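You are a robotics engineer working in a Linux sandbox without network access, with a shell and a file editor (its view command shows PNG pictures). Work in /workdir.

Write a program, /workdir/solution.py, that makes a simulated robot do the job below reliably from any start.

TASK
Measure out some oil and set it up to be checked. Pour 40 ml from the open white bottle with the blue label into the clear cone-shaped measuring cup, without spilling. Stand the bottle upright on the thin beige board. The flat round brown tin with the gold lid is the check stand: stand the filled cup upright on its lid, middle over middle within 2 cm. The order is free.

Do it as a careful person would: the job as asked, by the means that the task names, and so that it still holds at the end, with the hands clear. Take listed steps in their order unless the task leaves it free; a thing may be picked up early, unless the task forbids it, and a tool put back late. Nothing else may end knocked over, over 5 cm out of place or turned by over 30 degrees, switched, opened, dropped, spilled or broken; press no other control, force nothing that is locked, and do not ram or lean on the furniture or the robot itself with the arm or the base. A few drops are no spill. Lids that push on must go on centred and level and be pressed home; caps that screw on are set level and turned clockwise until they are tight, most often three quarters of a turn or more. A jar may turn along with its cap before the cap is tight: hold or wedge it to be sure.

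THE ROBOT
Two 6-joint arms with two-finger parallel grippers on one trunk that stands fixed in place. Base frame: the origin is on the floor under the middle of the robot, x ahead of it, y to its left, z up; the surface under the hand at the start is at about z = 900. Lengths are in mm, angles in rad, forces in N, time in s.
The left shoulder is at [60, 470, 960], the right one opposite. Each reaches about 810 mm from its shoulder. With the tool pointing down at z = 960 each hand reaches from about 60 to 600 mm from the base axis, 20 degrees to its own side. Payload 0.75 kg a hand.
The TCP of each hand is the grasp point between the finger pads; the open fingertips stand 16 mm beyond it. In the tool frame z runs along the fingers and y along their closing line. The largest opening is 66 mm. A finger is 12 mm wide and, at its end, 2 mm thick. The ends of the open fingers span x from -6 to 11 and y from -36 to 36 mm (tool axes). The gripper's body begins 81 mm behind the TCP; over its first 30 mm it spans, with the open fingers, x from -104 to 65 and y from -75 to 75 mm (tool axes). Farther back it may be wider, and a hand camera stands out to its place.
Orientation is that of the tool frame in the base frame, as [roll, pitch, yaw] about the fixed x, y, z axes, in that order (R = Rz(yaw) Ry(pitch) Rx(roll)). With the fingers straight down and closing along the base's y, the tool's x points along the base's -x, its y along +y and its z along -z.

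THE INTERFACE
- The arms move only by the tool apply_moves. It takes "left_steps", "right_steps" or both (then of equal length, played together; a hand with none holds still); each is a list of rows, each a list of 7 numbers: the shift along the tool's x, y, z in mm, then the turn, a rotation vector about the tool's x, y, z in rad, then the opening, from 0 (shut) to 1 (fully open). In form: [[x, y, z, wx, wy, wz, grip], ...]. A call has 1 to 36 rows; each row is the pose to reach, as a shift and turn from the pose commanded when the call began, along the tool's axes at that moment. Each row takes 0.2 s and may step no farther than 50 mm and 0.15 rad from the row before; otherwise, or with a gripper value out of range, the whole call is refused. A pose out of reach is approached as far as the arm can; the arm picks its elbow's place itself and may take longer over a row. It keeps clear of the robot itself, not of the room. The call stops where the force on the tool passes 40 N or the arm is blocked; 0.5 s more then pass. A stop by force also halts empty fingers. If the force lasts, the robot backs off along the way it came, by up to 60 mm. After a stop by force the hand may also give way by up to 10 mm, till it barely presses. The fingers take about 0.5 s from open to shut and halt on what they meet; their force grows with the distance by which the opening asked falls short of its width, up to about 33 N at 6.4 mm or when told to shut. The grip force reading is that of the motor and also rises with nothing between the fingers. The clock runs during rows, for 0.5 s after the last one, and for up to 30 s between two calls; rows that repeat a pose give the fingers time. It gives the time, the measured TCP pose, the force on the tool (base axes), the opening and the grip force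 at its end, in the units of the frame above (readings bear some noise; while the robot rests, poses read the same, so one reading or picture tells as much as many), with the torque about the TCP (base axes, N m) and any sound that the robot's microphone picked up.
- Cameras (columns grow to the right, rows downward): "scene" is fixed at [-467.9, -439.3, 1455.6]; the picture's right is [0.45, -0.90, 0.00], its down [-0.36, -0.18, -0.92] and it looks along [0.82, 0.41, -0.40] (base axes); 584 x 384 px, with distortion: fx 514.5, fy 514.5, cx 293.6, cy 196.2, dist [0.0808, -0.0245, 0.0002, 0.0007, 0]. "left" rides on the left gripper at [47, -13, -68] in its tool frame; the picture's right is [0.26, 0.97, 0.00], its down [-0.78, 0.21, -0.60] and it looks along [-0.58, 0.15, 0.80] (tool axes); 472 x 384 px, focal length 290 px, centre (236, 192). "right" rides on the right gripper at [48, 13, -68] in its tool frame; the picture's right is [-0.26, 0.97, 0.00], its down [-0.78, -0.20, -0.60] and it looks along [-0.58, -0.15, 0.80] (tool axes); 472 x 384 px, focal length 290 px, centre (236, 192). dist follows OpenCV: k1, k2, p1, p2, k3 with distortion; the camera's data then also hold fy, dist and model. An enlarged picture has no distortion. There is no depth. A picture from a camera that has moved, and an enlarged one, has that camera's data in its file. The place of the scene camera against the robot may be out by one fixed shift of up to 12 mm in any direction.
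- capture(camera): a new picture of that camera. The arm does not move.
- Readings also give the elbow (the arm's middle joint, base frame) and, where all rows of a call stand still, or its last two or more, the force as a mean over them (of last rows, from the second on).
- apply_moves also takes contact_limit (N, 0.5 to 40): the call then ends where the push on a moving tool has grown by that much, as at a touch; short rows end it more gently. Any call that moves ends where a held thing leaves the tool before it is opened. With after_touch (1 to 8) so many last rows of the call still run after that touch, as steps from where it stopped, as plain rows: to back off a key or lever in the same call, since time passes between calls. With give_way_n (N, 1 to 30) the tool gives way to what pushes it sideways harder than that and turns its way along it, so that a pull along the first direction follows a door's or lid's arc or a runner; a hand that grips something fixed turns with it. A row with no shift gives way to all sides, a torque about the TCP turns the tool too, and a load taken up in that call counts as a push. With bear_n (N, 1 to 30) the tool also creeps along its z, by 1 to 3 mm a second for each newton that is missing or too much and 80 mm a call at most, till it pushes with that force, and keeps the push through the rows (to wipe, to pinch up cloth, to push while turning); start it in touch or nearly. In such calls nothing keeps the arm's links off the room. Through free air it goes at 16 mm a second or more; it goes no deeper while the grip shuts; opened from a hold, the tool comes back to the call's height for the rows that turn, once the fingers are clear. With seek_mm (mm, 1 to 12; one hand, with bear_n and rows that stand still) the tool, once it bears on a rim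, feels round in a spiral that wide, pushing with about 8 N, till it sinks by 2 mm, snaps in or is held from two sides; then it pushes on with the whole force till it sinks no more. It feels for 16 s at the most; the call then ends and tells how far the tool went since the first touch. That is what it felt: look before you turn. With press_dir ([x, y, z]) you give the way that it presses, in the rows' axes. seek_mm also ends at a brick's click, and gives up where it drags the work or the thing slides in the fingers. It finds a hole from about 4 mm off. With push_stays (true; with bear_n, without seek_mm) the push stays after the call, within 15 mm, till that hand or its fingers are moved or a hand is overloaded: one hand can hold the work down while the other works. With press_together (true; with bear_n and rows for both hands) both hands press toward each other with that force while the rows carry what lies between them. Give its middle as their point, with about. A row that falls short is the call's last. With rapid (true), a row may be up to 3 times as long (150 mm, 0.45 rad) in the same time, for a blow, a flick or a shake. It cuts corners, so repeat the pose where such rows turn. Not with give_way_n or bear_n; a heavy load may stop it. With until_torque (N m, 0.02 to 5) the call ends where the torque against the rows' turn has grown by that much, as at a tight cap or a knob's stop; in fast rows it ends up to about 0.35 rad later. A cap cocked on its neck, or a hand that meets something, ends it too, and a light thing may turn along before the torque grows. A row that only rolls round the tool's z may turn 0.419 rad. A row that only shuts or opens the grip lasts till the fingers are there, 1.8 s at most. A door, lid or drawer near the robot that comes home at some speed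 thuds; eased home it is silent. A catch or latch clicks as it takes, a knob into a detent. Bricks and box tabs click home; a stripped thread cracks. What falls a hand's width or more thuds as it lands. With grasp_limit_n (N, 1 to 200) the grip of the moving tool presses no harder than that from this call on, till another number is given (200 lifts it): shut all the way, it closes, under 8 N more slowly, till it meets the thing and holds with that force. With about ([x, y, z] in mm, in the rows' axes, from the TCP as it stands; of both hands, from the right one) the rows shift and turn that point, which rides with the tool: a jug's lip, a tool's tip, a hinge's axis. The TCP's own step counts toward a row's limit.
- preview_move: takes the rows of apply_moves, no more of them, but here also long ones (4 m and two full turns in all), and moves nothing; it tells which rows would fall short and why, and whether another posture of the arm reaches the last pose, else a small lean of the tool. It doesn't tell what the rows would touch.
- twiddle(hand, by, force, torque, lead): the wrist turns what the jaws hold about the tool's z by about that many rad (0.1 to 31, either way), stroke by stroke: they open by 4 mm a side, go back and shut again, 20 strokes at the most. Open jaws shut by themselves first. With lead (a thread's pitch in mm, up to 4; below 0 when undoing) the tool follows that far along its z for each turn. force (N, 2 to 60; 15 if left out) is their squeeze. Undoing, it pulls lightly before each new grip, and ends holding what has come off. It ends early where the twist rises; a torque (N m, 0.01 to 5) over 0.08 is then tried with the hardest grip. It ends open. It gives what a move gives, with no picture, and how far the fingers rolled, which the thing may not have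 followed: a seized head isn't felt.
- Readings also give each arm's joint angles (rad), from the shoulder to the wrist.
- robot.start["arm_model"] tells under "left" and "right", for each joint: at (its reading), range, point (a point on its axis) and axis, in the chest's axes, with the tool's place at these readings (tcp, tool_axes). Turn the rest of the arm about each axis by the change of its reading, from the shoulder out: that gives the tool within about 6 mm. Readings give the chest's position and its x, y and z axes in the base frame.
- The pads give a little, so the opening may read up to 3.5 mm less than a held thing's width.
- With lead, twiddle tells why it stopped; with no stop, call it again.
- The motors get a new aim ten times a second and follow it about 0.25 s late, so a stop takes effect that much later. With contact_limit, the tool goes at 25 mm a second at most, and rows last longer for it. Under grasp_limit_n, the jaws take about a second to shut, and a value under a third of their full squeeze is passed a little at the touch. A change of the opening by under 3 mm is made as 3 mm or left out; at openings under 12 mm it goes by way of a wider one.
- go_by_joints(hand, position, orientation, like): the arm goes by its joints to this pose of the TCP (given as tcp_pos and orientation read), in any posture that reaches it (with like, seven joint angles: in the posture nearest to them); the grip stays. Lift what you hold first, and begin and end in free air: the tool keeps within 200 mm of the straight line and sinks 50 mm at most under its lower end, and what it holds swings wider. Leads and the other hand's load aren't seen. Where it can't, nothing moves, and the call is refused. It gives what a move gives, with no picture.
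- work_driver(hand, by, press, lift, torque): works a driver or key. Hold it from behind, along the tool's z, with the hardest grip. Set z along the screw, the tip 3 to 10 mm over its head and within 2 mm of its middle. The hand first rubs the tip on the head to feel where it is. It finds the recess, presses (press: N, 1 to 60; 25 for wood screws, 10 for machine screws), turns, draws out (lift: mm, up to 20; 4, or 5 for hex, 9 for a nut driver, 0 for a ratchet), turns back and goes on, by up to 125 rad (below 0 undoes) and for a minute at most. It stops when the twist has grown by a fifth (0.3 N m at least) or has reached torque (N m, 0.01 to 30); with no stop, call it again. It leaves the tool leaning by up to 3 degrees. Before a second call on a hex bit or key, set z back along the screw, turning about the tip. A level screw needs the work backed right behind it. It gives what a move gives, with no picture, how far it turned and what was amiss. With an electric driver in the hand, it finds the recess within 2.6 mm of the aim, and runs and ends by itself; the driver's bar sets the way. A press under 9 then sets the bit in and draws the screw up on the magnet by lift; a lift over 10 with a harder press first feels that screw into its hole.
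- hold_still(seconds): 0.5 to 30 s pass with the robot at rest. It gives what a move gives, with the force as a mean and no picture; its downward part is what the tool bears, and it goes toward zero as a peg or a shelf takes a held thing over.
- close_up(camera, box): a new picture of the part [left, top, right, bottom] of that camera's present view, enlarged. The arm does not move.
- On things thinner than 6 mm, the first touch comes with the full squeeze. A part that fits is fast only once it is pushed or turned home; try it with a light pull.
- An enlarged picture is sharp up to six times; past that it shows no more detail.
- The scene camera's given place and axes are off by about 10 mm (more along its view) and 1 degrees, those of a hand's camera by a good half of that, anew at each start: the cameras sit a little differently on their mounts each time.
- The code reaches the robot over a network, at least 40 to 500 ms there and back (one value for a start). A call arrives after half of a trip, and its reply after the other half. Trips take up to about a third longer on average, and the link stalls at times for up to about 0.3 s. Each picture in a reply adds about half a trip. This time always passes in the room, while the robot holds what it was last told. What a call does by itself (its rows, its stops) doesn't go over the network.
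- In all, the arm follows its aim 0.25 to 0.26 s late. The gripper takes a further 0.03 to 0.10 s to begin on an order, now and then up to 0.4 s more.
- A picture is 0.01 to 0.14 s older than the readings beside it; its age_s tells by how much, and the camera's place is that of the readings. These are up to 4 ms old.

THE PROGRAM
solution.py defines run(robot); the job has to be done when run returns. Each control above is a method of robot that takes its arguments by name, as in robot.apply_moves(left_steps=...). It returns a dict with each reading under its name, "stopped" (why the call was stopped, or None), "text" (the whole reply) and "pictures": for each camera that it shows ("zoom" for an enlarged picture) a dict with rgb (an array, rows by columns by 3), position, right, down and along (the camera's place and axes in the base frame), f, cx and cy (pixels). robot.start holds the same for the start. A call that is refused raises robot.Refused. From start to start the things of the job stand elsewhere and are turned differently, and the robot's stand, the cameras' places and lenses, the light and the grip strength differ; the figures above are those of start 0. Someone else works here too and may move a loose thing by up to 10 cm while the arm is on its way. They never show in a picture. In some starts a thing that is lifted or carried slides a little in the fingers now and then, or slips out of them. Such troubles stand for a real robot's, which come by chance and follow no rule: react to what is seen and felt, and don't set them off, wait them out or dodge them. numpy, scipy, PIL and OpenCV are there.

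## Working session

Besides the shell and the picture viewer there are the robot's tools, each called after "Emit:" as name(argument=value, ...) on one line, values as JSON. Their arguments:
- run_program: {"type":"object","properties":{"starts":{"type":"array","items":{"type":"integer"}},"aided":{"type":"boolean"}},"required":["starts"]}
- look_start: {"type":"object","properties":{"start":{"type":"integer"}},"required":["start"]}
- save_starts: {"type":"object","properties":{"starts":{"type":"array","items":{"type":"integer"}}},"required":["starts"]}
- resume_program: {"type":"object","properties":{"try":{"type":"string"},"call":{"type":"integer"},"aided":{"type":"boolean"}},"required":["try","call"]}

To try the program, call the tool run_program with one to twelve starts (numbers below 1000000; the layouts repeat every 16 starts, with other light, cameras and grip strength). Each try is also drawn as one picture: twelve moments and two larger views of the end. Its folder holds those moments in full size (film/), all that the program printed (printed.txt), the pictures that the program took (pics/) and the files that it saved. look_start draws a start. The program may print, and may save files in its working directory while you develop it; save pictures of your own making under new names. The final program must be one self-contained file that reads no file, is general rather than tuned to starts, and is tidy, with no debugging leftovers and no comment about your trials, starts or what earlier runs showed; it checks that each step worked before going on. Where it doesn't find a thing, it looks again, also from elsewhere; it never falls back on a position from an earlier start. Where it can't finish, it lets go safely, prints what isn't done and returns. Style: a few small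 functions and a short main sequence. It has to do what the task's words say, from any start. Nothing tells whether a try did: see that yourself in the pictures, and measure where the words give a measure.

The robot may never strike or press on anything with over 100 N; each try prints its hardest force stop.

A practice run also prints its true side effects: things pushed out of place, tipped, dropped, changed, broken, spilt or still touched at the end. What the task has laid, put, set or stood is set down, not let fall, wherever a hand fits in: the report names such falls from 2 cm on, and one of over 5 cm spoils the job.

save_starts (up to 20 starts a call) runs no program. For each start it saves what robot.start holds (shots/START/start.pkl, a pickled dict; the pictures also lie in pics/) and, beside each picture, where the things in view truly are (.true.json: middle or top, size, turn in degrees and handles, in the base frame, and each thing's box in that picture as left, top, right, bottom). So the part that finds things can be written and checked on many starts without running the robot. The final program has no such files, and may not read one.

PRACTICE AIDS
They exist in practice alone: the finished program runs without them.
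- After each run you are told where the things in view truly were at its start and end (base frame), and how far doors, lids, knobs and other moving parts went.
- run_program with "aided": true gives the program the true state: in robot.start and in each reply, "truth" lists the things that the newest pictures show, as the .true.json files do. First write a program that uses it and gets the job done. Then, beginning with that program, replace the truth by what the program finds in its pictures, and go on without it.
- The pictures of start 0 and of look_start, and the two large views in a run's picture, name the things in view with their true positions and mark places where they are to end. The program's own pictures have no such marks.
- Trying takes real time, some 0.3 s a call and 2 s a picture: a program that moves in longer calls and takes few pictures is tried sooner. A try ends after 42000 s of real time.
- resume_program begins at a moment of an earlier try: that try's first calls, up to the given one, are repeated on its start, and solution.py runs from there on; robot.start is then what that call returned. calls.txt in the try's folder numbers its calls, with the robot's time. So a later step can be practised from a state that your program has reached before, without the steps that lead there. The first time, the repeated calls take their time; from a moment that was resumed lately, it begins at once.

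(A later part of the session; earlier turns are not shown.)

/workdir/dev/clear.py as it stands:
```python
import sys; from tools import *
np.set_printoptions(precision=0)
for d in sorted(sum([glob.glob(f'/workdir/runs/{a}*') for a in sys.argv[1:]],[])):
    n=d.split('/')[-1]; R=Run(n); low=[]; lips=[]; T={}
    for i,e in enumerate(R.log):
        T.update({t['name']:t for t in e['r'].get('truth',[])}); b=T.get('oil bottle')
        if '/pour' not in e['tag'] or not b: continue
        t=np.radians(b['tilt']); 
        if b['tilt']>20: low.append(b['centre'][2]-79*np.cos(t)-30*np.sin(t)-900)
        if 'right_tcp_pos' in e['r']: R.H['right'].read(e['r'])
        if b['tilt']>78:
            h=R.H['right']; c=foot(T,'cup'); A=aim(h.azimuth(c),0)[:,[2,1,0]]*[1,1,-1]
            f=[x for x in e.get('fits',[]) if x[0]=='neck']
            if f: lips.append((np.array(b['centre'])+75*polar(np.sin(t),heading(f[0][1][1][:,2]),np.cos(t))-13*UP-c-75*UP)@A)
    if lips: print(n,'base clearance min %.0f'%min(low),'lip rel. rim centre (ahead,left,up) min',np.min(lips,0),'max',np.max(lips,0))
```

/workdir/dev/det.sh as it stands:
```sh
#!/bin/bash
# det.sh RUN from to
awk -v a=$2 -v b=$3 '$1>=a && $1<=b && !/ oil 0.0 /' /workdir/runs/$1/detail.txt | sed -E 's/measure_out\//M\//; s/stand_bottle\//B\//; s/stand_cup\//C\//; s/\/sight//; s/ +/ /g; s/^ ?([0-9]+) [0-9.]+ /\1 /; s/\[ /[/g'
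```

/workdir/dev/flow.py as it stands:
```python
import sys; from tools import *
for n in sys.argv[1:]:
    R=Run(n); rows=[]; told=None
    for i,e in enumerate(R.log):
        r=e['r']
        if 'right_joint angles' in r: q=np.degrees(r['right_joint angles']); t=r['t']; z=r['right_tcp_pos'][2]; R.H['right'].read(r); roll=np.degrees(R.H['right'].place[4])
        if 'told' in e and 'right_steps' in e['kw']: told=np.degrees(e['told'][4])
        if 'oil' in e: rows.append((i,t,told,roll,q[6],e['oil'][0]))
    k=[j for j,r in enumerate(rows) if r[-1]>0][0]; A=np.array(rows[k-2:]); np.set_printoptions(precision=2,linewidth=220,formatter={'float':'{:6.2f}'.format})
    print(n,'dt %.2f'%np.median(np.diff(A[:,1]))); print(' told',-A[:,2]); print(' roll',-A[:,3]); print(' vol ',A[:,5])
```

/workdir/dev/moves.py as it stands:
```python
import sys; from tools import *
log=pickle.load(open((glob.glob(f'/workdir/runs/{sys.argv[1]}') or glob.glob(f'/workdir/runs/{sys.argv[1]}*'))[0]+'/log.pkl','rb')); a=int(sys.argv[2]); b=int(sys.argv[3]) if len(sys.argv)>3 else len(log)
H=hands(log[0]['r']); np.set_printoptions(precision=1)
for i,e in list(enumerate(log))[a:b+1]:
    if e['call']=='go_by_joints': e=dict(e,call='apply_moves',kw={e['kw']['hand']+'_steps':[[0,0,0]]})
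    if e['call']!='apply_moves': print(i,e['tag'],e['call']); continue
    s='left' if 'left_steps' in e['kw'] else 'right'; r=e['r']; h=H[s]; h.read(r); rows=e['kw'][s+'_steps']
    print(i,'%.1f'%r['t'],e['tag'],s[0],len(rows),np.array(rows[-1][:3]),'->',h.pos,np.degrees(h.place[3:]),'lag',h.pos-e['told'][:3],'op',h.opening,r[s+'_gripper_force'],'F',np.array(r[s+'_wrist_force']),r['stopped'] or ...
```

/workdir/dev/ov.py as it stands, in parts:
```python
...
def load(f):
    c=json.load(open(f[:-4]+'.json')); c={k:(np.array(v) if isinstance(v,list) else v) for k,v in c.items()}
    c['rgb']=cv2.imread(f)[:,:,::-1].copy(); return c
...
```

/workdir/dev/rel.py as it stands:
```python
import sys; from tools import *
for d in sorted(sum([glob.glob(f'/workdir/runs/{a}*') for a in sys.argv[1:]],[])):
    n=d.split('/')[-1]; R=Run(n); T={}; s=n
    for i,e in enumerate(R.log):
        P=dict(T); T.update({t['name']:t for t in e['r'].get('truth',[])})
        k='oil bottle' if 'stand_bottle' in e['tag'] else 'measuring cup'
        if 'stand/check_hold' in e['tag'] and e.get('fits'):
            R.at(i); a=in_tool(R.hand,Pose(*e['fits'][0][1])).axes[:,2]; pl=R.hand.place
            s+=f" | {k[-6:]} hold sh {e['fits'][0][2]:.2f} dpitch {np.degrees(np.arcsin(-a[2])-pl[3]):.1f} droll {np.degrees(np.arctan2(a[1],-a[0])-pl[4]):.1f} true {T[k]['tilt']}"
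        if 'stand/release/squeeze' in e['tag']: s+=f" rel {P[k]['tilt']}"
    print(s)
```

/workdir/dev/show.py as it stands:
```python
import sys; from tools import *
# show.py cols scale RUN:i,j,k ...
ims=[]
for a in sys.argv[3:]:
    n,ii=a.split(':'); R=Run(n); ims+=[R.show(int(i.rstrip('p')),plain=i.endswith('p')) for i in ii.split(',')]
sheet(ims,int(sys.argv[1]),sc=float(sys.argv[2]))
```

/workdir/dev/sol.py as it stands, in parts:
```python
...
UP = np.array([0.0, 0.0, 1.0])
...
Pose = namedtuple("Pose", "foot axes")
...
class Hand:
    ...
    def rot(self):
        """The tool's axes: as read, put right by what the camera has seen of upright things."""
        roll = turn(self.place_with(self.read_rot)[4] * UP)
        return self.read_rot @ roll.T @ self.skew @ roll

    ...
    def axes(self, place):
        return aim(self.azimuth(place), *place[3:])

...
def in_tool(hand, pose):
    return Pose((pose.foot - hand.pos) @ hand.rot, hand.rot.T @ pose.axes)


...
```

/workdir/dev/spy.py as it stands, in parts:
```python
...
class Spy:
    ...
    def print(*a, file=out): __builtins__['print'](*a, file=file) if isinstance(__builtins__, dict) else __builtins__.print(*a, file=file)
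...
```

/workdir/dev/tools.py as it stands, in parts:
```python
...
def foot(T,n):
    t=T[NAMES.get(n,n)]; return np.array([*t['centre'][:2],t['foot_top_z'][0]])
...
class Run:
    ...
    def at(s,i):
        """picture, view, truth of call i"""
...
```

```bash
cd /workdir/dev; python moves.py 025_start12 416 474 | grep -v "close_up\|lower" | cut -c1-170; ./det.sh 025_start12 416 474 | grep MISS;  python show.py 3 0.75 025_start12:444p,469p,474p
```

```text
416 507.0 stand_cup/stand/go r 10 [ 71.1 240.2 -58.7] -> [ 210.3 -167.2 1127.2] [64.8  7.5] lag [-0.6 -1.6 -4.8] op 65.8 0.1 F [-4.4 -8.5 -9. ]  
420 510.0 stand_cup/stand/go l 1 [-0.9  1.9  8. ] -> [323.   26.1 987.7] [52.4 -0.3] lag [-3.2  3.1 -9.7] op 58.6 14.4 F [-9.5 13.6 -5.1]  
421 511.4 stand_cup/stand/go l 2 [12.4  6.9 -9.3] -> [323.3  38.6 975.9] [54.2 -0. ] lag [ -0.8  -1.2 -21. ] op 58.6 14.5 F [  8.6 -15.9   0.1]  
422 512.6 stand_cup/stand/go l 2 [ -3.2   0.2 -11.9] -> [321.4  42.7 988.1] [52.5 -0.3] lag [ -0.2  -1.4 -20.1] op 58.6 15.0 F [  9.  -15.4   1.4]  
446 538.4 stand_cup/stand/go l 4 [-19.9  -1.3 -31.4] -> [316.6  51.8 955.6] [57.4 -0. ] lag [ -1.4   4.  -17.4] op 55.7 14.1 F [-3.5  7.  -6.8]  
447 540.0 stand_cup/stand/go l 4 [-26.   -0.9 -20.5] -> [320.9  42.7 976.2] [54.2  0.2] lag [ -1.4   3.8 -28.4] op 55.4 14.6 F [-0.1 -0.8 -7.7]  
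448 541.3 stand_cup/stand/go l 2 [-6.8  0.1 -8.7] -> [321.9  41.4 989.9] [52.4 -0.3] lag [ -0.4   2.3 -25.7] op 55.4 14.6 F [ 1.9 -5.5 -5.7]  
449 542.4 stand_cup/stand/go l 1 [ 4.1 -8.1  0. ] -> [314.9  37.8 991.5] [51.7 -0.2] lag [  1.2   0.3 -21.4] op 55.4 14.2 F [  8.8 -14.    1. ]  
450 543.4 stand_cup/stand/go l 1 [ 4.7 -0.3  1.6] -> [313.4  38.6 990.4] [52.2  0.2] lag [  1.2  -1.  -18.3] op 55.4 14.5 F [  7.6 -12.9  -0.1]  
470 564.6 stand_cup/stand/release/squeeze l 1 [0. 0. 0.] -> [313.7  40.1 950.4] [50.  -0.4] lag [ 1.5  0.5 -2.3] op 65.5 0.1 F [-0.6  4.5  1.7]  
471 567.1 stand_cup/stand/release/go l 8 [ 45.7  -0.3 -62.3] -> [274.9 103.7 957.5] [52.   0.2] lag [  0.8  -0.4 -13.9] op 65.5 0.0 F [  8.5 -12.2  -3.2]  
472 569.5 stand_cup/stand/release/go l 7 [-122.9    0.  -148.1] -> [ 275.2  102.9 1148.1] [52.1  0.4] lag [  1.1  -1.2 -15.8] op 65.5 0.0 F [-2.4  4.6 -8.7]  
419 MISS cup [-2.7 14.3] true [-5. 7.] gap 30
445 MISS cup [-7.5 -3.1] true [-7. -3.] gap 0
469 MISS cup [-2.1 5.3] true [-1. 5.] gap 0
474 MISS cup [-0.2 5.9] true [-1. 6.] gap 0
```

View /workdir/dev/v.png

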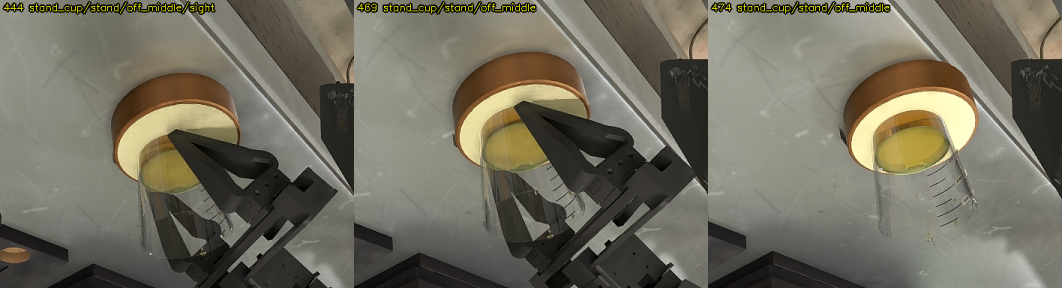

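```bash
cd /workdir/dev; cat > lows.py <<'E'
import sys; from tools import *
for d in sorted(sum([glob.glob(f'/workdir/runs/{a}*') for a in sys.argv[2:]],[])):
    n=d.split('/')[-1]; log=pickle.load(open(d+'/log.pkl','rb')); rows=[]; T={}
    side,k,step={'cup':('left','measuring cup','stand_cup'),'bottle':('right','oil bottle','stand_bottle')}[sys.argv[1]]
    for i,e in enumerate(log):
        T.update({t['name']:t for t in e['r'].get('truth',[])})
        if e['tag']==step+'/stand/lower': rows.append((e['r'][side+'_tcp_pos'][2],e['r'][side+'_opening'],T[k]['centre'][2],e['told'][2],e['r'][side+'_wrist_force'][2]))
        elif rows:
            r=np.array(rows); c=np.argmax(r[:,2]<=r[:,2].min()+.5)
            print(n,i,'n',len(r),'contact at',c,'dz after %.1f'%(r[c,0]-r[:,0].min()),'dop %.1f'%(r[0,1]-r[-1,1]),'noise %.1f'%np.ptp(r[:c+1,1]),'z',np.diff(r[max(c-2,0):,0]).round().astype(int)[:12],'F',r[max(c-2,0):,4].round().astype(int)[:9]); rows=[]
E
python lows.py cup 024 025
```

```text
024_start10 346 n 10 contact at 5 dz after 2.6 dop 0.5 noise 0.0 z [-4 -3 -1  0 -1  0] F [ 7  7  6 10 14 15  2]
024_start14 282 n 11 contact at 7 dz after 0.4 dop 0.4 noise 0.0 z [-4 -2  0  0  0] F [ 7  7  9 12 16  2]
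024_start15 257 n 13 contact at 9 dz after 0.7 dop 0.1 noise 0.0 z [-4 -3  0 -1  0] F [ 7  7  9 11 14  0]
024_start15 278 n 15 contact at 12 dz after 0.5 dop 0.0 noise 0.0 z [-4  0  0  0] F [ 8  8 11 13  0]
024_start26 472 n 10 contact at 6 dz after 0.2 dop 0.2 noise 0.0 z [-4 -3  0  0  0] F [ 8  7  8 10 14  1]
025_start12 444 n 21 contact at 9 dz after 18.0 dop 2.9 noise 0.0 z [-3 -2  0  0 -2 -4 -3 -2 -4 -4  0  0] F [ 6  8  9 12 15 15 14 15 16]
025_start12 468 n 17 contact at 13 dz after 0.3 dop 0.0 noise 0.3 z [-4 -2  0  0  0] F [ 7  6  8 11 13  2]
025_start14 408 n 11 contact at 7 dz after 0.7 dop 0.0 noise 0.0 z [-4 -4  0  0  0] F [ 7  7  8 11 16  0]
025_start49 342 n 14 contact at 10 dz after 0.5 dop 0.0 noise 0.0 z [-5 -1  0  0  0] F [ 6  6  9 12 15  2]
025_start49 363 n 15 contact at 11 dz after 0.9 dop 0.4 noise 0.0 z [-4 -2 -1  0  0] F [ 5  6  9 12 14  3]
025_start51 267 n 12 contact at 8 dz after 1.2 dop 0.1 noise 0.0 z [-4 -3  0  0  0] F [ 7  8  8 11 13  1]
025_start51 288 n 15 contact at 12 dz after 1.0 dop 0.2 noise 0.2 z [-1 -1 -1  0] F [ 7  9 12 14  1]
025_start58 338 n 11 contact at 7 dz after 1.4 dop 0.2 noise 0.0 z [-3 -1  0 -1  0] F [ 7  9 10 12 15  2]
```

```bash
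cd /workdir/dev; python moves.py 025_start49 202 220 | grep -v "close_up\|lower" | cut -c1-150;python moves.py 025_start49 287 291 | grep -v "close_up\|lower" | cut -c1-150; python moves.py 025_start58 284 291 | grep -v "close_up" | cut -c1-150; python - <<'E'
from tools import *
R=Run('025_start49')
for i in 203,204,217,288:
    r=R.log[i]['r']; print(i,[l[:330] for l in r.get('text','').splitlines() if 'reach' in l],r.get('right_joint angles'))
print(R.log[0]['r']['arm_model']['right']['range'])
E
```

```text
203 261.3 stand_bottle/stand/release/squeeze r 1 [0. 0. 0.] -> [ 326.4 -424.1  994.3] [11.5  5.5] lag [-0.  -0.8 -1. ] op 65.9 0.1 F [ 5.  -2.1 -0.5] 
204 263.6 stand_bottle/stand/release/go r 7 [ -3.    0.5 -67.3] -> [ 277.1 -431.4 1006. ] [12.   5.5] lag [0. 0. 0.] op 65.9 0.0 F [13.9  3.   3.2]  
205 265.2 let_go/release/squeeze l 1 [0. 0. 0.] -> [ 214.9  -46.4 1132.4] [50.  -0.2] lag [ -1.2  -0.1 -10.5] op 65.9 0.0 F [-1.   2.  -0.1]  
206 267.8 let_go/release/go l 8 [ 43.9   0.4 -63.7] -> [ 196.4   18.7 1146.6] [50.4 -0.2] lag [  1.8  -6.8 -15.1] op 65.9 0.1 F [  3.2 -15.2   6.3]  
207 269.0 let_go/release/go l 1 [-2.2 -0.  -2.6] -> [ 195.8   21.2 1145.3] [51.1 -0.2] lag [  1.2  -4.3 -19.8] op 65.9 0.1 F [ 1.2 -5.6 -4.4]  
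208 271.6 let_go/rest/swing l 1 [0 0 0] -> [ 314.4  469.7 1176.1] [69.7  0.3] lag [ 4.4 -0.2 -3.9] op 65.9 0.1 F [ 7.5 -1.7  6.3]  
209 272.9 let_go/release/squeeze r 1 [0. 0. 0.] -> [ 276.2 -432.2 1003.8] [12.3  5.3] lag [-0.9 -0.8 -2.2] op 65.9 0.1 F [11.   1.4  0.5]  
210 274.2 let_go/release/go r 2 [ -0.5   0.1 -14.9] -> [ 263.4 -435.2 1006.6] [12.3  5.4] lag [ 0.6 -1.3 -3. ] op 65.9 0.0 F [10.3  1.2 -0.4]  
211 276.2 let_go/release/go r 5 [-139.6   13.5  -29.9] -> [ 260.8 -435.  1149.9] [11.7  5.5] lag [-2.  -1.1 -3.1] op 65.9 0.1 F [ -6.   -0.8 -12.9]  
212 278.6 let_go/rest/swing r 1 [0 0 0] -> [ 309.  -470.9 1175.3] [69.1  0.2] lag [-1.  -0.8 -4.7] op 65.9 0.0 F [ -8.4   1.2 -13.3]  
213 280.6 stand_bottle/find/go r 5 [96.6 44.8 68.1] -> [ 245.7 -424.6 1080.9] [73.7  5.3] lag [ 1.1  0.7 -0.6] op 65.9 0.0 F [7.9 0.5 9.1]  
215 282.6 stand_bottle/take/find/go r 1 [  8.7 -14.1   6.2] -> [ 239.9 -439.  1074.6] [76.4  4.7] lag [-0.4  1.   2. ] op 65.9 0.0 F [0.4 1.7 6. ]  
217 286.1 stand_bottle/take/go r 9 [-3.  24.3 72. ] -> [ 255.5 -412.3 1004.1] [15.9  4.8] lag [0. 0. 0.] op 65.9 0.0 F [7.8 2.3 8. ]  
218 287.4 stand_bottle/take/go/swing r 1 [0 0 0] -> [ 257.  -412.3 1001.6] [12.7  5. ] lag [-0.1  0.5 -1.9] op 65.9 0.1 F [3.9 2.2 7.6]  
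220 289.3 stand_bottle/take/go r 1 [ -9.5 -14.5  -2.9] -> [ 259.5 -426.6 1006.2] [11.3  5.9] lag [-0.8  1.2 -6. ] op 65.9 0.0 F [6.4 1.8 1.7]  
287 372.4 stand_bottle/stand/release/squeeze r 1 [0. 0. 0.] -> [ 340.6 -421.6  993. ] [10.4  6.4] lag [-0.4  1.5 -0.2] op 65.5 0.0 F [-5.4  1.8  7.2] 
288 375.0 stand_bottle/stand/release/go r 8 [ -5.    0.2 -77.1] -> [ 275.  -433.2 1008.6] [10.6  6.5] lag [0. 0. 0.] op 65.5 0.0 F [14.   2.8  4.3]  
289 376.3 stand_bottle/stand/release/go/swing r 1 [0 0 0] -> [ 267.9 -435.4 1009.7] [10.7  6.5] lag [ 0.8  0.5 -2.2] op 65.5 0.0 F [12.2  1.6  2.7]  
290 378.3 stand_bottle/stand/release/go r 5 [-137.1   15.6  -25.2] -> [ 265.1 -435.6 1147.9] [10.4  6.7] lag [-2.   0.3 -4.3] op 65.5 0.0 F [ -6.   -1
284 270.8 stand_bottle/stand/lower r 1 [ 3.9 -0.2  0.8] -> [ 447.5 -355.7  994.2] [11.4  2.1] lag [0.9 0.3 5.8] op 52.6 32.2 F [ 1.4  0.1 13. ]  
285 271.7 stand_bottle/stand/lower r 1 [-7.8  0.3 -1.7] -> [ 446.  -356.4  993.9] [12.3  1.9] lag [-0.6 -0.4 -2.5] op 52.6 31.9 F [ 1.2 -0.7 -3.6]  
288 273.5 stand_bottle/stand/release/squeeze r 1 [0. 0. 0.] -> [ 445.7 -356.6  992.7] [12.7  2. ] lag [-0.9 -0.6 -3.7] op 65.6 0.1 F [ 0.  -0.5 -1.4] 
289 275.9 stand_bottle/stand/release/go r 8 [ -2.5   0.2 -77.3] -> [ 375.9 -377.2 1010.1] [12.8  1.9] lag [ 1.3  0.  -5. ] op 65.6 0.1 F [13.   2.6 -4
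290 277.6 stand_bottle/stand/release/go r 5 [-136.6    5.6  -29.5] -> [ 375.3 -375.7 1141.3] [13.8  2.5] lag [  0.7   1.5 -13.7] op 65.6 0.1 F [  2.4 
203 [] [0.168, -0.75, 0.0, 2.99, -0.007, -0.466, 0.099]
204 ["right hand out of reach, approached as far as the arm can: row 6 (row 6: the arm can't take that pose from this posture; short by 6.0 mm and 0.0 rad)"] [0.175, -1.274, 0.0, 3.035, 0.019, 0.019, 0.077]
217 ["right hand out of reach, approached as far as the arm can: row 9 (row 9: the arm would meet the robot's body; short by 4.0 mm and 0.052 rad)"] [0.272, -1.426, 0.0, 3.007, 0.054, 0.269, 0.028]
288 ["right hand out of reach, approached as far as the arm can: row 8 (row 8: the arm can't take that pose from this posture; short by 8.0 mm and 0.0 rad)"] [0.169, -1.306, 0.0, 3.046, -0.009, 0.016, 0.12]
[[-3.05433, 3.05433], [-1.81514, 1.22173], [0.0, 0.0], [0.03491, 3.10669], [-3.05433, 3.05433], [-1.8326, 2.19911], [-3.05433, 3.05433]]
```

```bash
cd /workdir/dev; python rel.py 025 | cut -c1-250; python clear.py 025; python flow.py 025_start14 025_start12; ./det.sh 025_start14 212 283 | grep "MISS\|board" | cut -c1-120; python moves.py 025_start12 174 181 | cut -c1-150; ./det.sh 025_start12 170 181 | cut -c1-120
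```

```text
025_start12 | bottle hold sh 0.74 dpitch 6.9 droll 1.5 true 5 rel 4 | ng cup hold sh 0.61 dpitch -4.4 droll -2.5 true 3 rel 0
025_start14 | bottle hold sh 0.85 dpitch 4.2 droll -0.5 true 4 rel 1 | bottle hold sh 0.89 dpitch -1.2 droll 0.3 true 0 rel 0 | ng cup hold sh 0.73 dpitch -1.2 droll -2.0 true 0 rel 0
025_start49 | bottle hold sh 0.75 dpitch -0.1 droll -1.5 true 1 rel 0 | bottle hold sh 0.78 dpitch -0.9 droll -0.6 true 1 rel 0 | ng cup hold sh 0.69 dpitch -3.2 droll 0.4 true 0 rel 0
025_start50 | bottle hold sh 0.77 dpitch -0.2 droll 1.0 true 1 | bottle hold sh 0.77 dpitch -2.3 droll 1.3 true 1 | bottle hold sh 0.81 dpitch 1.4 droll 2.4 true 1 | bottle hold sh 0.78 dpitch -0.1 droll 2.0 true 0 | bottle hold sh 0.78 dpitch 1.2 dr
025_start51 | bottle hold sh 0.77 dpitch 2.4 droll 0.7 true 1 rel 1 | ng cup hold sh 0.85 dpitch -1.0 droll 2.2 true 1 rel 0
025_start58 | bottle hold sh 0.77 dpitch 3.5 droll 0.1 true 3 rel 2 | ng cup hold sh 0.85 dpitch -0.4 droll 1.3 true 3 rel 0
025_start12 base clearance min 24 lip rel. rim centre (ahead,left,up) min [ 6. -9. 35.] max [10. -1. 44.]
025_start14 base clearance min 39 lip rel. rim centre (ahead,left,up) min [ 4. -6. 29.] max [ 7. -4. 39.]
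025_start49 base clearance min 42 lip rel. rim centre (ahead,left,up) min [15. -2. 43.] max [17. -0. 52.]
025_start50 base clearance min 34 lip rel. rim centre (ahead,left,up) min [  2. -12.  34.] max [ 5. -7. 44.]
025_start51 base clearance min 32 lip rel. rim centre (ahead,left,up) min [ 1. -3. 35.] max [ 5. -1. 45.]
025_start58 base clearance min 36 lip rel. rim centre (ahead,left,up) min [ -4. -19.  25.] max [ -1. -17.  40.]
025_start14 dt 1.80
 told [ 86.06  87.06  88.06  87.90  87.89  87.93  88.42  89.17  89.53  89.60  89.87  90.31  90.88  84.88]
 roll [ 85.74  86.92  87.76  87.88  87.88  87.88  87.87  88.99  89.25  89.25  89.53  90.05  90.71  84.81]
 vol  [  0.00   0.00   5.69  10.42  14.83  16.50  16.36  18.78  23.00  26.05  27.94  29.10  36.67  44.24]
025_start12 dt 2.00
 told [ 79.68  80.68  81.68  80.68  80.72  81.47  81.99  81.91  82.66  76.66  76.66  76.46  77.12]
 roll [ 79.56  80.53  81.62  80.78  80.48  81.49  81.84  81.72  82.59  76.71  76.60  76.71  77.02]
 vol  [  0.00   0.00  11.03  15.49  14.84  16.27  21.47  20.90  26.66  34.69  37.16  36.71  39.41]
219 B/stand board 0.88 [428.3 -288.8 886.2] err [-9.7 7.2 -13.8] tilt 2.1
220 B/stand/off_middle board 0.88 [431.5 -298.8 896.4] err [-6.5 -2.8 -3.6] tilt 0.1
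221 MISS bottle [6.1 17.5] true [17. 5.] gap 22
236 B/stand/off_middle board 0.88 [431.5 -298.1 896.6] err [-6.5 -2.1 -3.4] tilt 0.1
237 MISS bottle [4.2 -9.8] true [8. -16.] gap 0
257 B/stand/off_middle board 0.88 [432. -299.1 896.8] err [-6. -3.1 -3.2] tilt 0.1
258 MISS bottle [21.7 -36.9] true [5. -4.] gap 0
276 B/stand/off_middle board 0.88 [431.9 -298. 896.4] err [-6.1 -2. -3.6] tilt 0.3
277 MISS bottle [-20.8 38.4] true [-17. 31.] gap 0
281 B/stand/off_middle board 0.88 [432.6 -298.8 898.1] err [-5.4 -2.8 -1.9] tilt 0.0
282 MISS bottle [-20.3 37.4] true [-17. 30.] gap 0
282 Trouble: the bottle stands off the middle of the board.
174 measure_out/pour/trickle close_up
175 205.0 measure_out/pour/trickle/steer r 1 [ 0.8 -1.9 -2.9] -> [ 516.1   59.  1009.7] [ 15.  -77.4] lag [  1.8   2.4 -21.7] op 51.0 27.2 F [ 9.6 12.
176 measure_out/pour/trickle close_up
177 207.0 measure_out/pour/trickle/steer r 1 [ 0.7 -2.5 -3.3] -> [ 515.7   56.5 1009.7] [ 15.1 -78.5] lag [  2.3   2.7 -24.7] op 51.0 27.6 F [12.9 15.
178 measure_out/pour/trickle close_up
179 210.6 measure_out/pour r 10 [ -6.4 -33.5  -7.9] -> [ 514.    57.  1019.2] [ 17.6 -39.8] lag [  0.6   3.2 -50.2] op 51.3 26.7 F [ -0.2   3.1 -11.3]
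180 213.9 measure_out/pour/go r 12 [ 21.  -83.7 -54.8] -> [ 546.3  -23.9 1079.6] [14.2  6.9] lag [  3.5   7.  -39. ] op 50.2 31.5 F [17.1 13.1 -4. ]  
181 215.1 let_go/release/squeeze l 1 [0. 0. 0.] -> [ 315.6  193.4 1099.9] [62.9 -0.2] lag [ 0.1 -0.5 -7.4] op 66.1 0.1 F [ 1.7 -1.6 -0.3]  
170 M/pour/trickle neck 0.81 [578.3 5.8 992.8] err [59.3 -33.2 39.8] tilt 75.7
170 COURSE [-1.5 -3.5 2.2] roll -82.0
172 M/pour/trickle neck 0.81 [578.4 6.7 994.3] err [59.4 -32.3 40.3] tilt 76.4
172 COURSE [-0.8 -3.9 2.3] roll -82.8
174 M/pour/trickle neck 0.81 [579.4 5.7 995.7] err [60.4 -32.3 39.7] tilt 77.2
174 COURSE [-1.1 -4.4 3.9] roll -84.0
176 M/pour/trickle neck 0.81 [580.5 5.7 996.5] err [60.5 -32.3 39.5] tilt 77.7
176 COURSE [-1.4 -4.7 5. ] roll -84.6
180 Trouble: the cup is no longer where it was.
```

```bash
cd /workdir/dev; python show.py 3 0.75 025_start12:100,176,178p 025_start14:237,258,277;  ./det.sh 025_start14 236 259 | cut -c1-120; python - <<'E'
from tools import *
R=Run('025_start12'); last=None
for i,e in enumerate(R.log[:200]):
    T={t['name']:t for t in e['r'].get('truth',[])}; c=T.get('measuring cup'); s=c and (c['centre'],c['tilt'],c['foot_top_z'])
    if s and s!=last: print(i,e['tag'],s); last=s
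print([(i,e['r']['right_opening']) for i,e in enumerate(R.log[:200]) if 'right_opening' in e['r'] and i>78][::6])
E
```

```text
236 B/stand/off_middle board 0.88 [431.5 -298.1 896.6] err [-6.5 -2.1 -3.4] tilt 0.1
237 B/stand/off_middle bottle 0.77 [425.5 -284.2 906.3] err [-4.5 -4.2 0.3] tilt 1.3
237 MISS bottle [4.2 -9.8] true [8. -16.] gap 0
257 B/stand/off_middle board 0.88 [432. -299.1 896.8] err [-6. -3.1 -3.2] tilt 0.1
258 B/stand/off_middle bottle 0.71 [425.4 -291.9 877.9] err [-7.6 0.1 -28.1] tilt 3.6
258 MISS bottle [21.7 -36.9] true [5. -4.] gap 0
0  ([438.0, 68.0, 938.0], 0, [900.0, 975.0])
163 measure_out/pour/trickle/steer ([438.0, 68.0, 938.0], 1, [900.0, 976.0])
164 measure_out/pour/trickle ([439.0, 68.0, 938.0], 1, [900.0, 976.0])
165 measure_out/pour/trickle/steer ([438.0, 68.0, 938.0], 0, [900.0, 976.0])
166 measure_out/pour/trickle ([438.0, 68.0, 938.0], 1, [900.0, 976.0])
167 measure_out/pour/trickle/steer ([438.0, 67.0, 938.0], 1, [900.0, 977.0])
169 measure_out/pour/trickle/steer ([439.0, 67.0, 939.0], 2, [899.0, 978.0])
171 measure_out/pour/trickle/steer ([439.0, 67.0, 939.0], 3, [899.0, 978.0])
173 measure_out/pour/trickle/steer ([439.0, 66.0, 939.0], 4, [899.0, 979.0])
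174 measure_out/pour/trickle ([439.0, 66.0, 939.0], 4, [899.0, 980.0])
175 measure_out/pour/trickle/steer ([440.0, 66.0, 940.0], 5, [899.0, 980.0])
177 measure_out/pour/trickle/steer ([440.0, 64.0, 941.0], 7, [898.0, 983.0])
178 measure_out/pour/trickle ([440.0, 64.0, 941.0], 7, [898.0, 984.0])
179 measure_out/pour ([437.0, 68.0, 938.0], 0, [900.0, 975.0])
[(79, 52.5), (89, 52.5), (101, 51.3), (113, 51.3), (125, 51.3), (137, 51.3), (149, 51.3), (161, 51.3), (173, 51.0), (182, 50.2), (188, 50.2), (194, 50.2)]
```

View /workdir/dev/v.png

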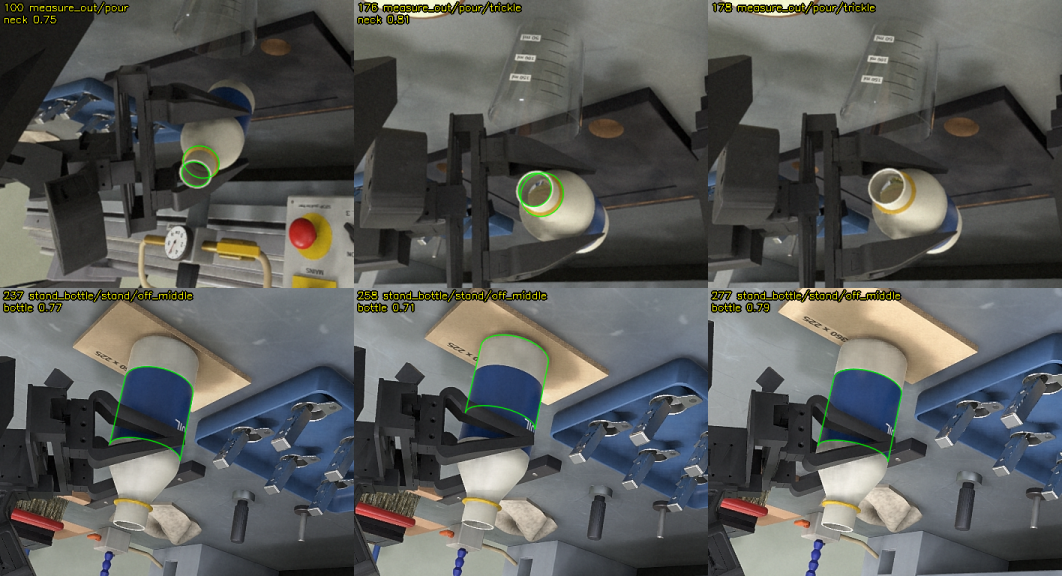

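```bash
cd /workdir/dev; cat > botall.py <<'E'
from tools import *
out=[]
for d in sorted(glob.glob('/workdir/runs/02[01245]_start*')):
    n=d.split('/')[-1]; R=Run(n); s=n
    for i,e in enumerate(R.log):
        f=e.get('fits',[])
        if not(f and f[0][0]=='bottle') or (n=='025_start50' and i>221) or (n=='024_start12' and i>130): continue
        pic,v,T=R.at(i); h=R.hand; p=Pose(*f[0][1]); t=T['oil bottle']
        out.append(dict(run=n,i=i,tag=e['tag'],V=(pic,v.eye,v.axes,[h.pos+q@h.rot.T for q in h.fingers if h.grip==1],h.balance),fit=p,share=f[0][2],true=np.array(t['centre'])-79*UP,tcp=h.pos.copy()))
        if 'check_hold' in e['tag']: s+=f" {e['tag'].split('/')[-2][:5]} {(h.pos-p.foot)@p.axes[:,2]+4:.0f}({h.pos[2]-t['centre'][2]+79:.0f}) z{in_tool(h,p).foot[2]+(((h.pos-p.foot)@p.axes[:,2])*in_tool(h,p).axes[2,2]):.0f} op{h.opening:.1f}"
    print(s)
pickle.dump(out,open('botall.pkl','wb')); print(len(out))
E
python botall.py | cut -c1-230
```

```text
020_start13 take 91(96) z-5 op54.1 pour 91(97) z-6 op53.7 stand 91(96) z-10 op53.0
020_start2 take 89(80) z-2 op54.5 pour 89(80) z-1 op54.5 stand 89(81) z-2 op54.5
020_start3 take 86(83) z-2 op55.1 pour 86(83) z-2 op55.1 stand 87(83) z-2 op55.1
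020_start7 take 90(92) z-6 op54.1 pour 90(92) z-7 op53.8 stand 90(92) z-7 op53.8
021_start0 take 87(85) z-1 op55.2 pour 86(85) z-1 op55.2 stand 87(84) z-1 op54.9
021_start4 take 89(94) z-4 op54.5 pour 88(95) z-4 op54.5 stand 89(94) z-3 op54.5
021_start5 take 86(81) z-3 op55.4 pour 89(81) z-4 op55.4 stand 89(81) z-4 op55.4
021_start6 take 88(87) z0 op55.3 pour 88(87) z-0 op55.3 stand 89(87) z-1 op55.3
022_start0 take 88(86) z-0 op55.2 pour 89(86) z-2 op54.9 stand 88(86) z-5 op54.3
022_start10 take 61(143) z-5 op26.2 take 106(103) z-3 op55.0
022_start11 take 85(89) z0 op55.1 pour 87(90) z-0 op55.1 stand 86(89) z0 op55.1
022_start8 take 86(79) z-2 op55.1 pour 86(79) z-2 op55.1 stand 87(79) z-2 op54.8
022_start9 take 88(83) z-0 op56.2 pour 88(84) z-1 op56.2 stand 89(84) z-1 op56.2
024_start10 take 105(103) z-1 op55.0 take 89(87) z-5 op54.3 pour 89(87) z-5 op54.3 stand 89(87) z-5 op54.3
024_start12 take 85(82) z1 op55.1 pour 85(82) z0 op55.1
024_start14 take 90(82) z-3 op54.6 pour 90(82) z-3 op54.4 stand 88(82) z-6 op54.2
024_start15 take 87(90) z-0 op56.1 pour 87(90) z-0 op56.1 stand 88(90) z-1 op56.1
024_start26 take 88(86) z-1 op55.2 take 87(85) z-0 op55.6 pour 87(85) z0 op55.6 take 104(131) z-2 op56.2 take 88(87) z-2 op55.1 pour 88(86) z-2 op55.1 stand 89(88) z-4 op54.2
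025_start12 take 107(104) z5 op55.4 take 96(92) z-14 op52.5 pour 96(93) z-14 op52.5 take 88(85) z-3 op54.5 pour 88(85) z-3 op54.5 stand 91(87) z-11 op52.8
025_start14 take 104(125) z-6 op56.4 take 90(82) z-3 op54.4 pour 90(83) z-3 op54.4 stand 90(83) z-10 op52.8 take 88(80) z-0 op55.6 stand 88(80) z-0 op55.6
025_start49 take 87(92) z2 op55.8 pour 88(92) z2 op55.8 stand 88(90) z1 op55.8 take 89(90) z-1 op55.8 stand 89(90) z-0 op55.8
025_start50 take 90(81) z-2 op55.0 pour 90(81) z-2 op55.0 stand 91(82) z-2 op54.9
025_start51 take 89(86) z-2 op54.3 pour 89(86) z-3 op54.3 stand 90(86) z-3 op54.2
025_start58 take 105(103) z-2 op54.8 take 88(85) z-3 op54.8 pour 88(86) z-3 op54.8 stand 88(86) z-5 op53.8
436
```

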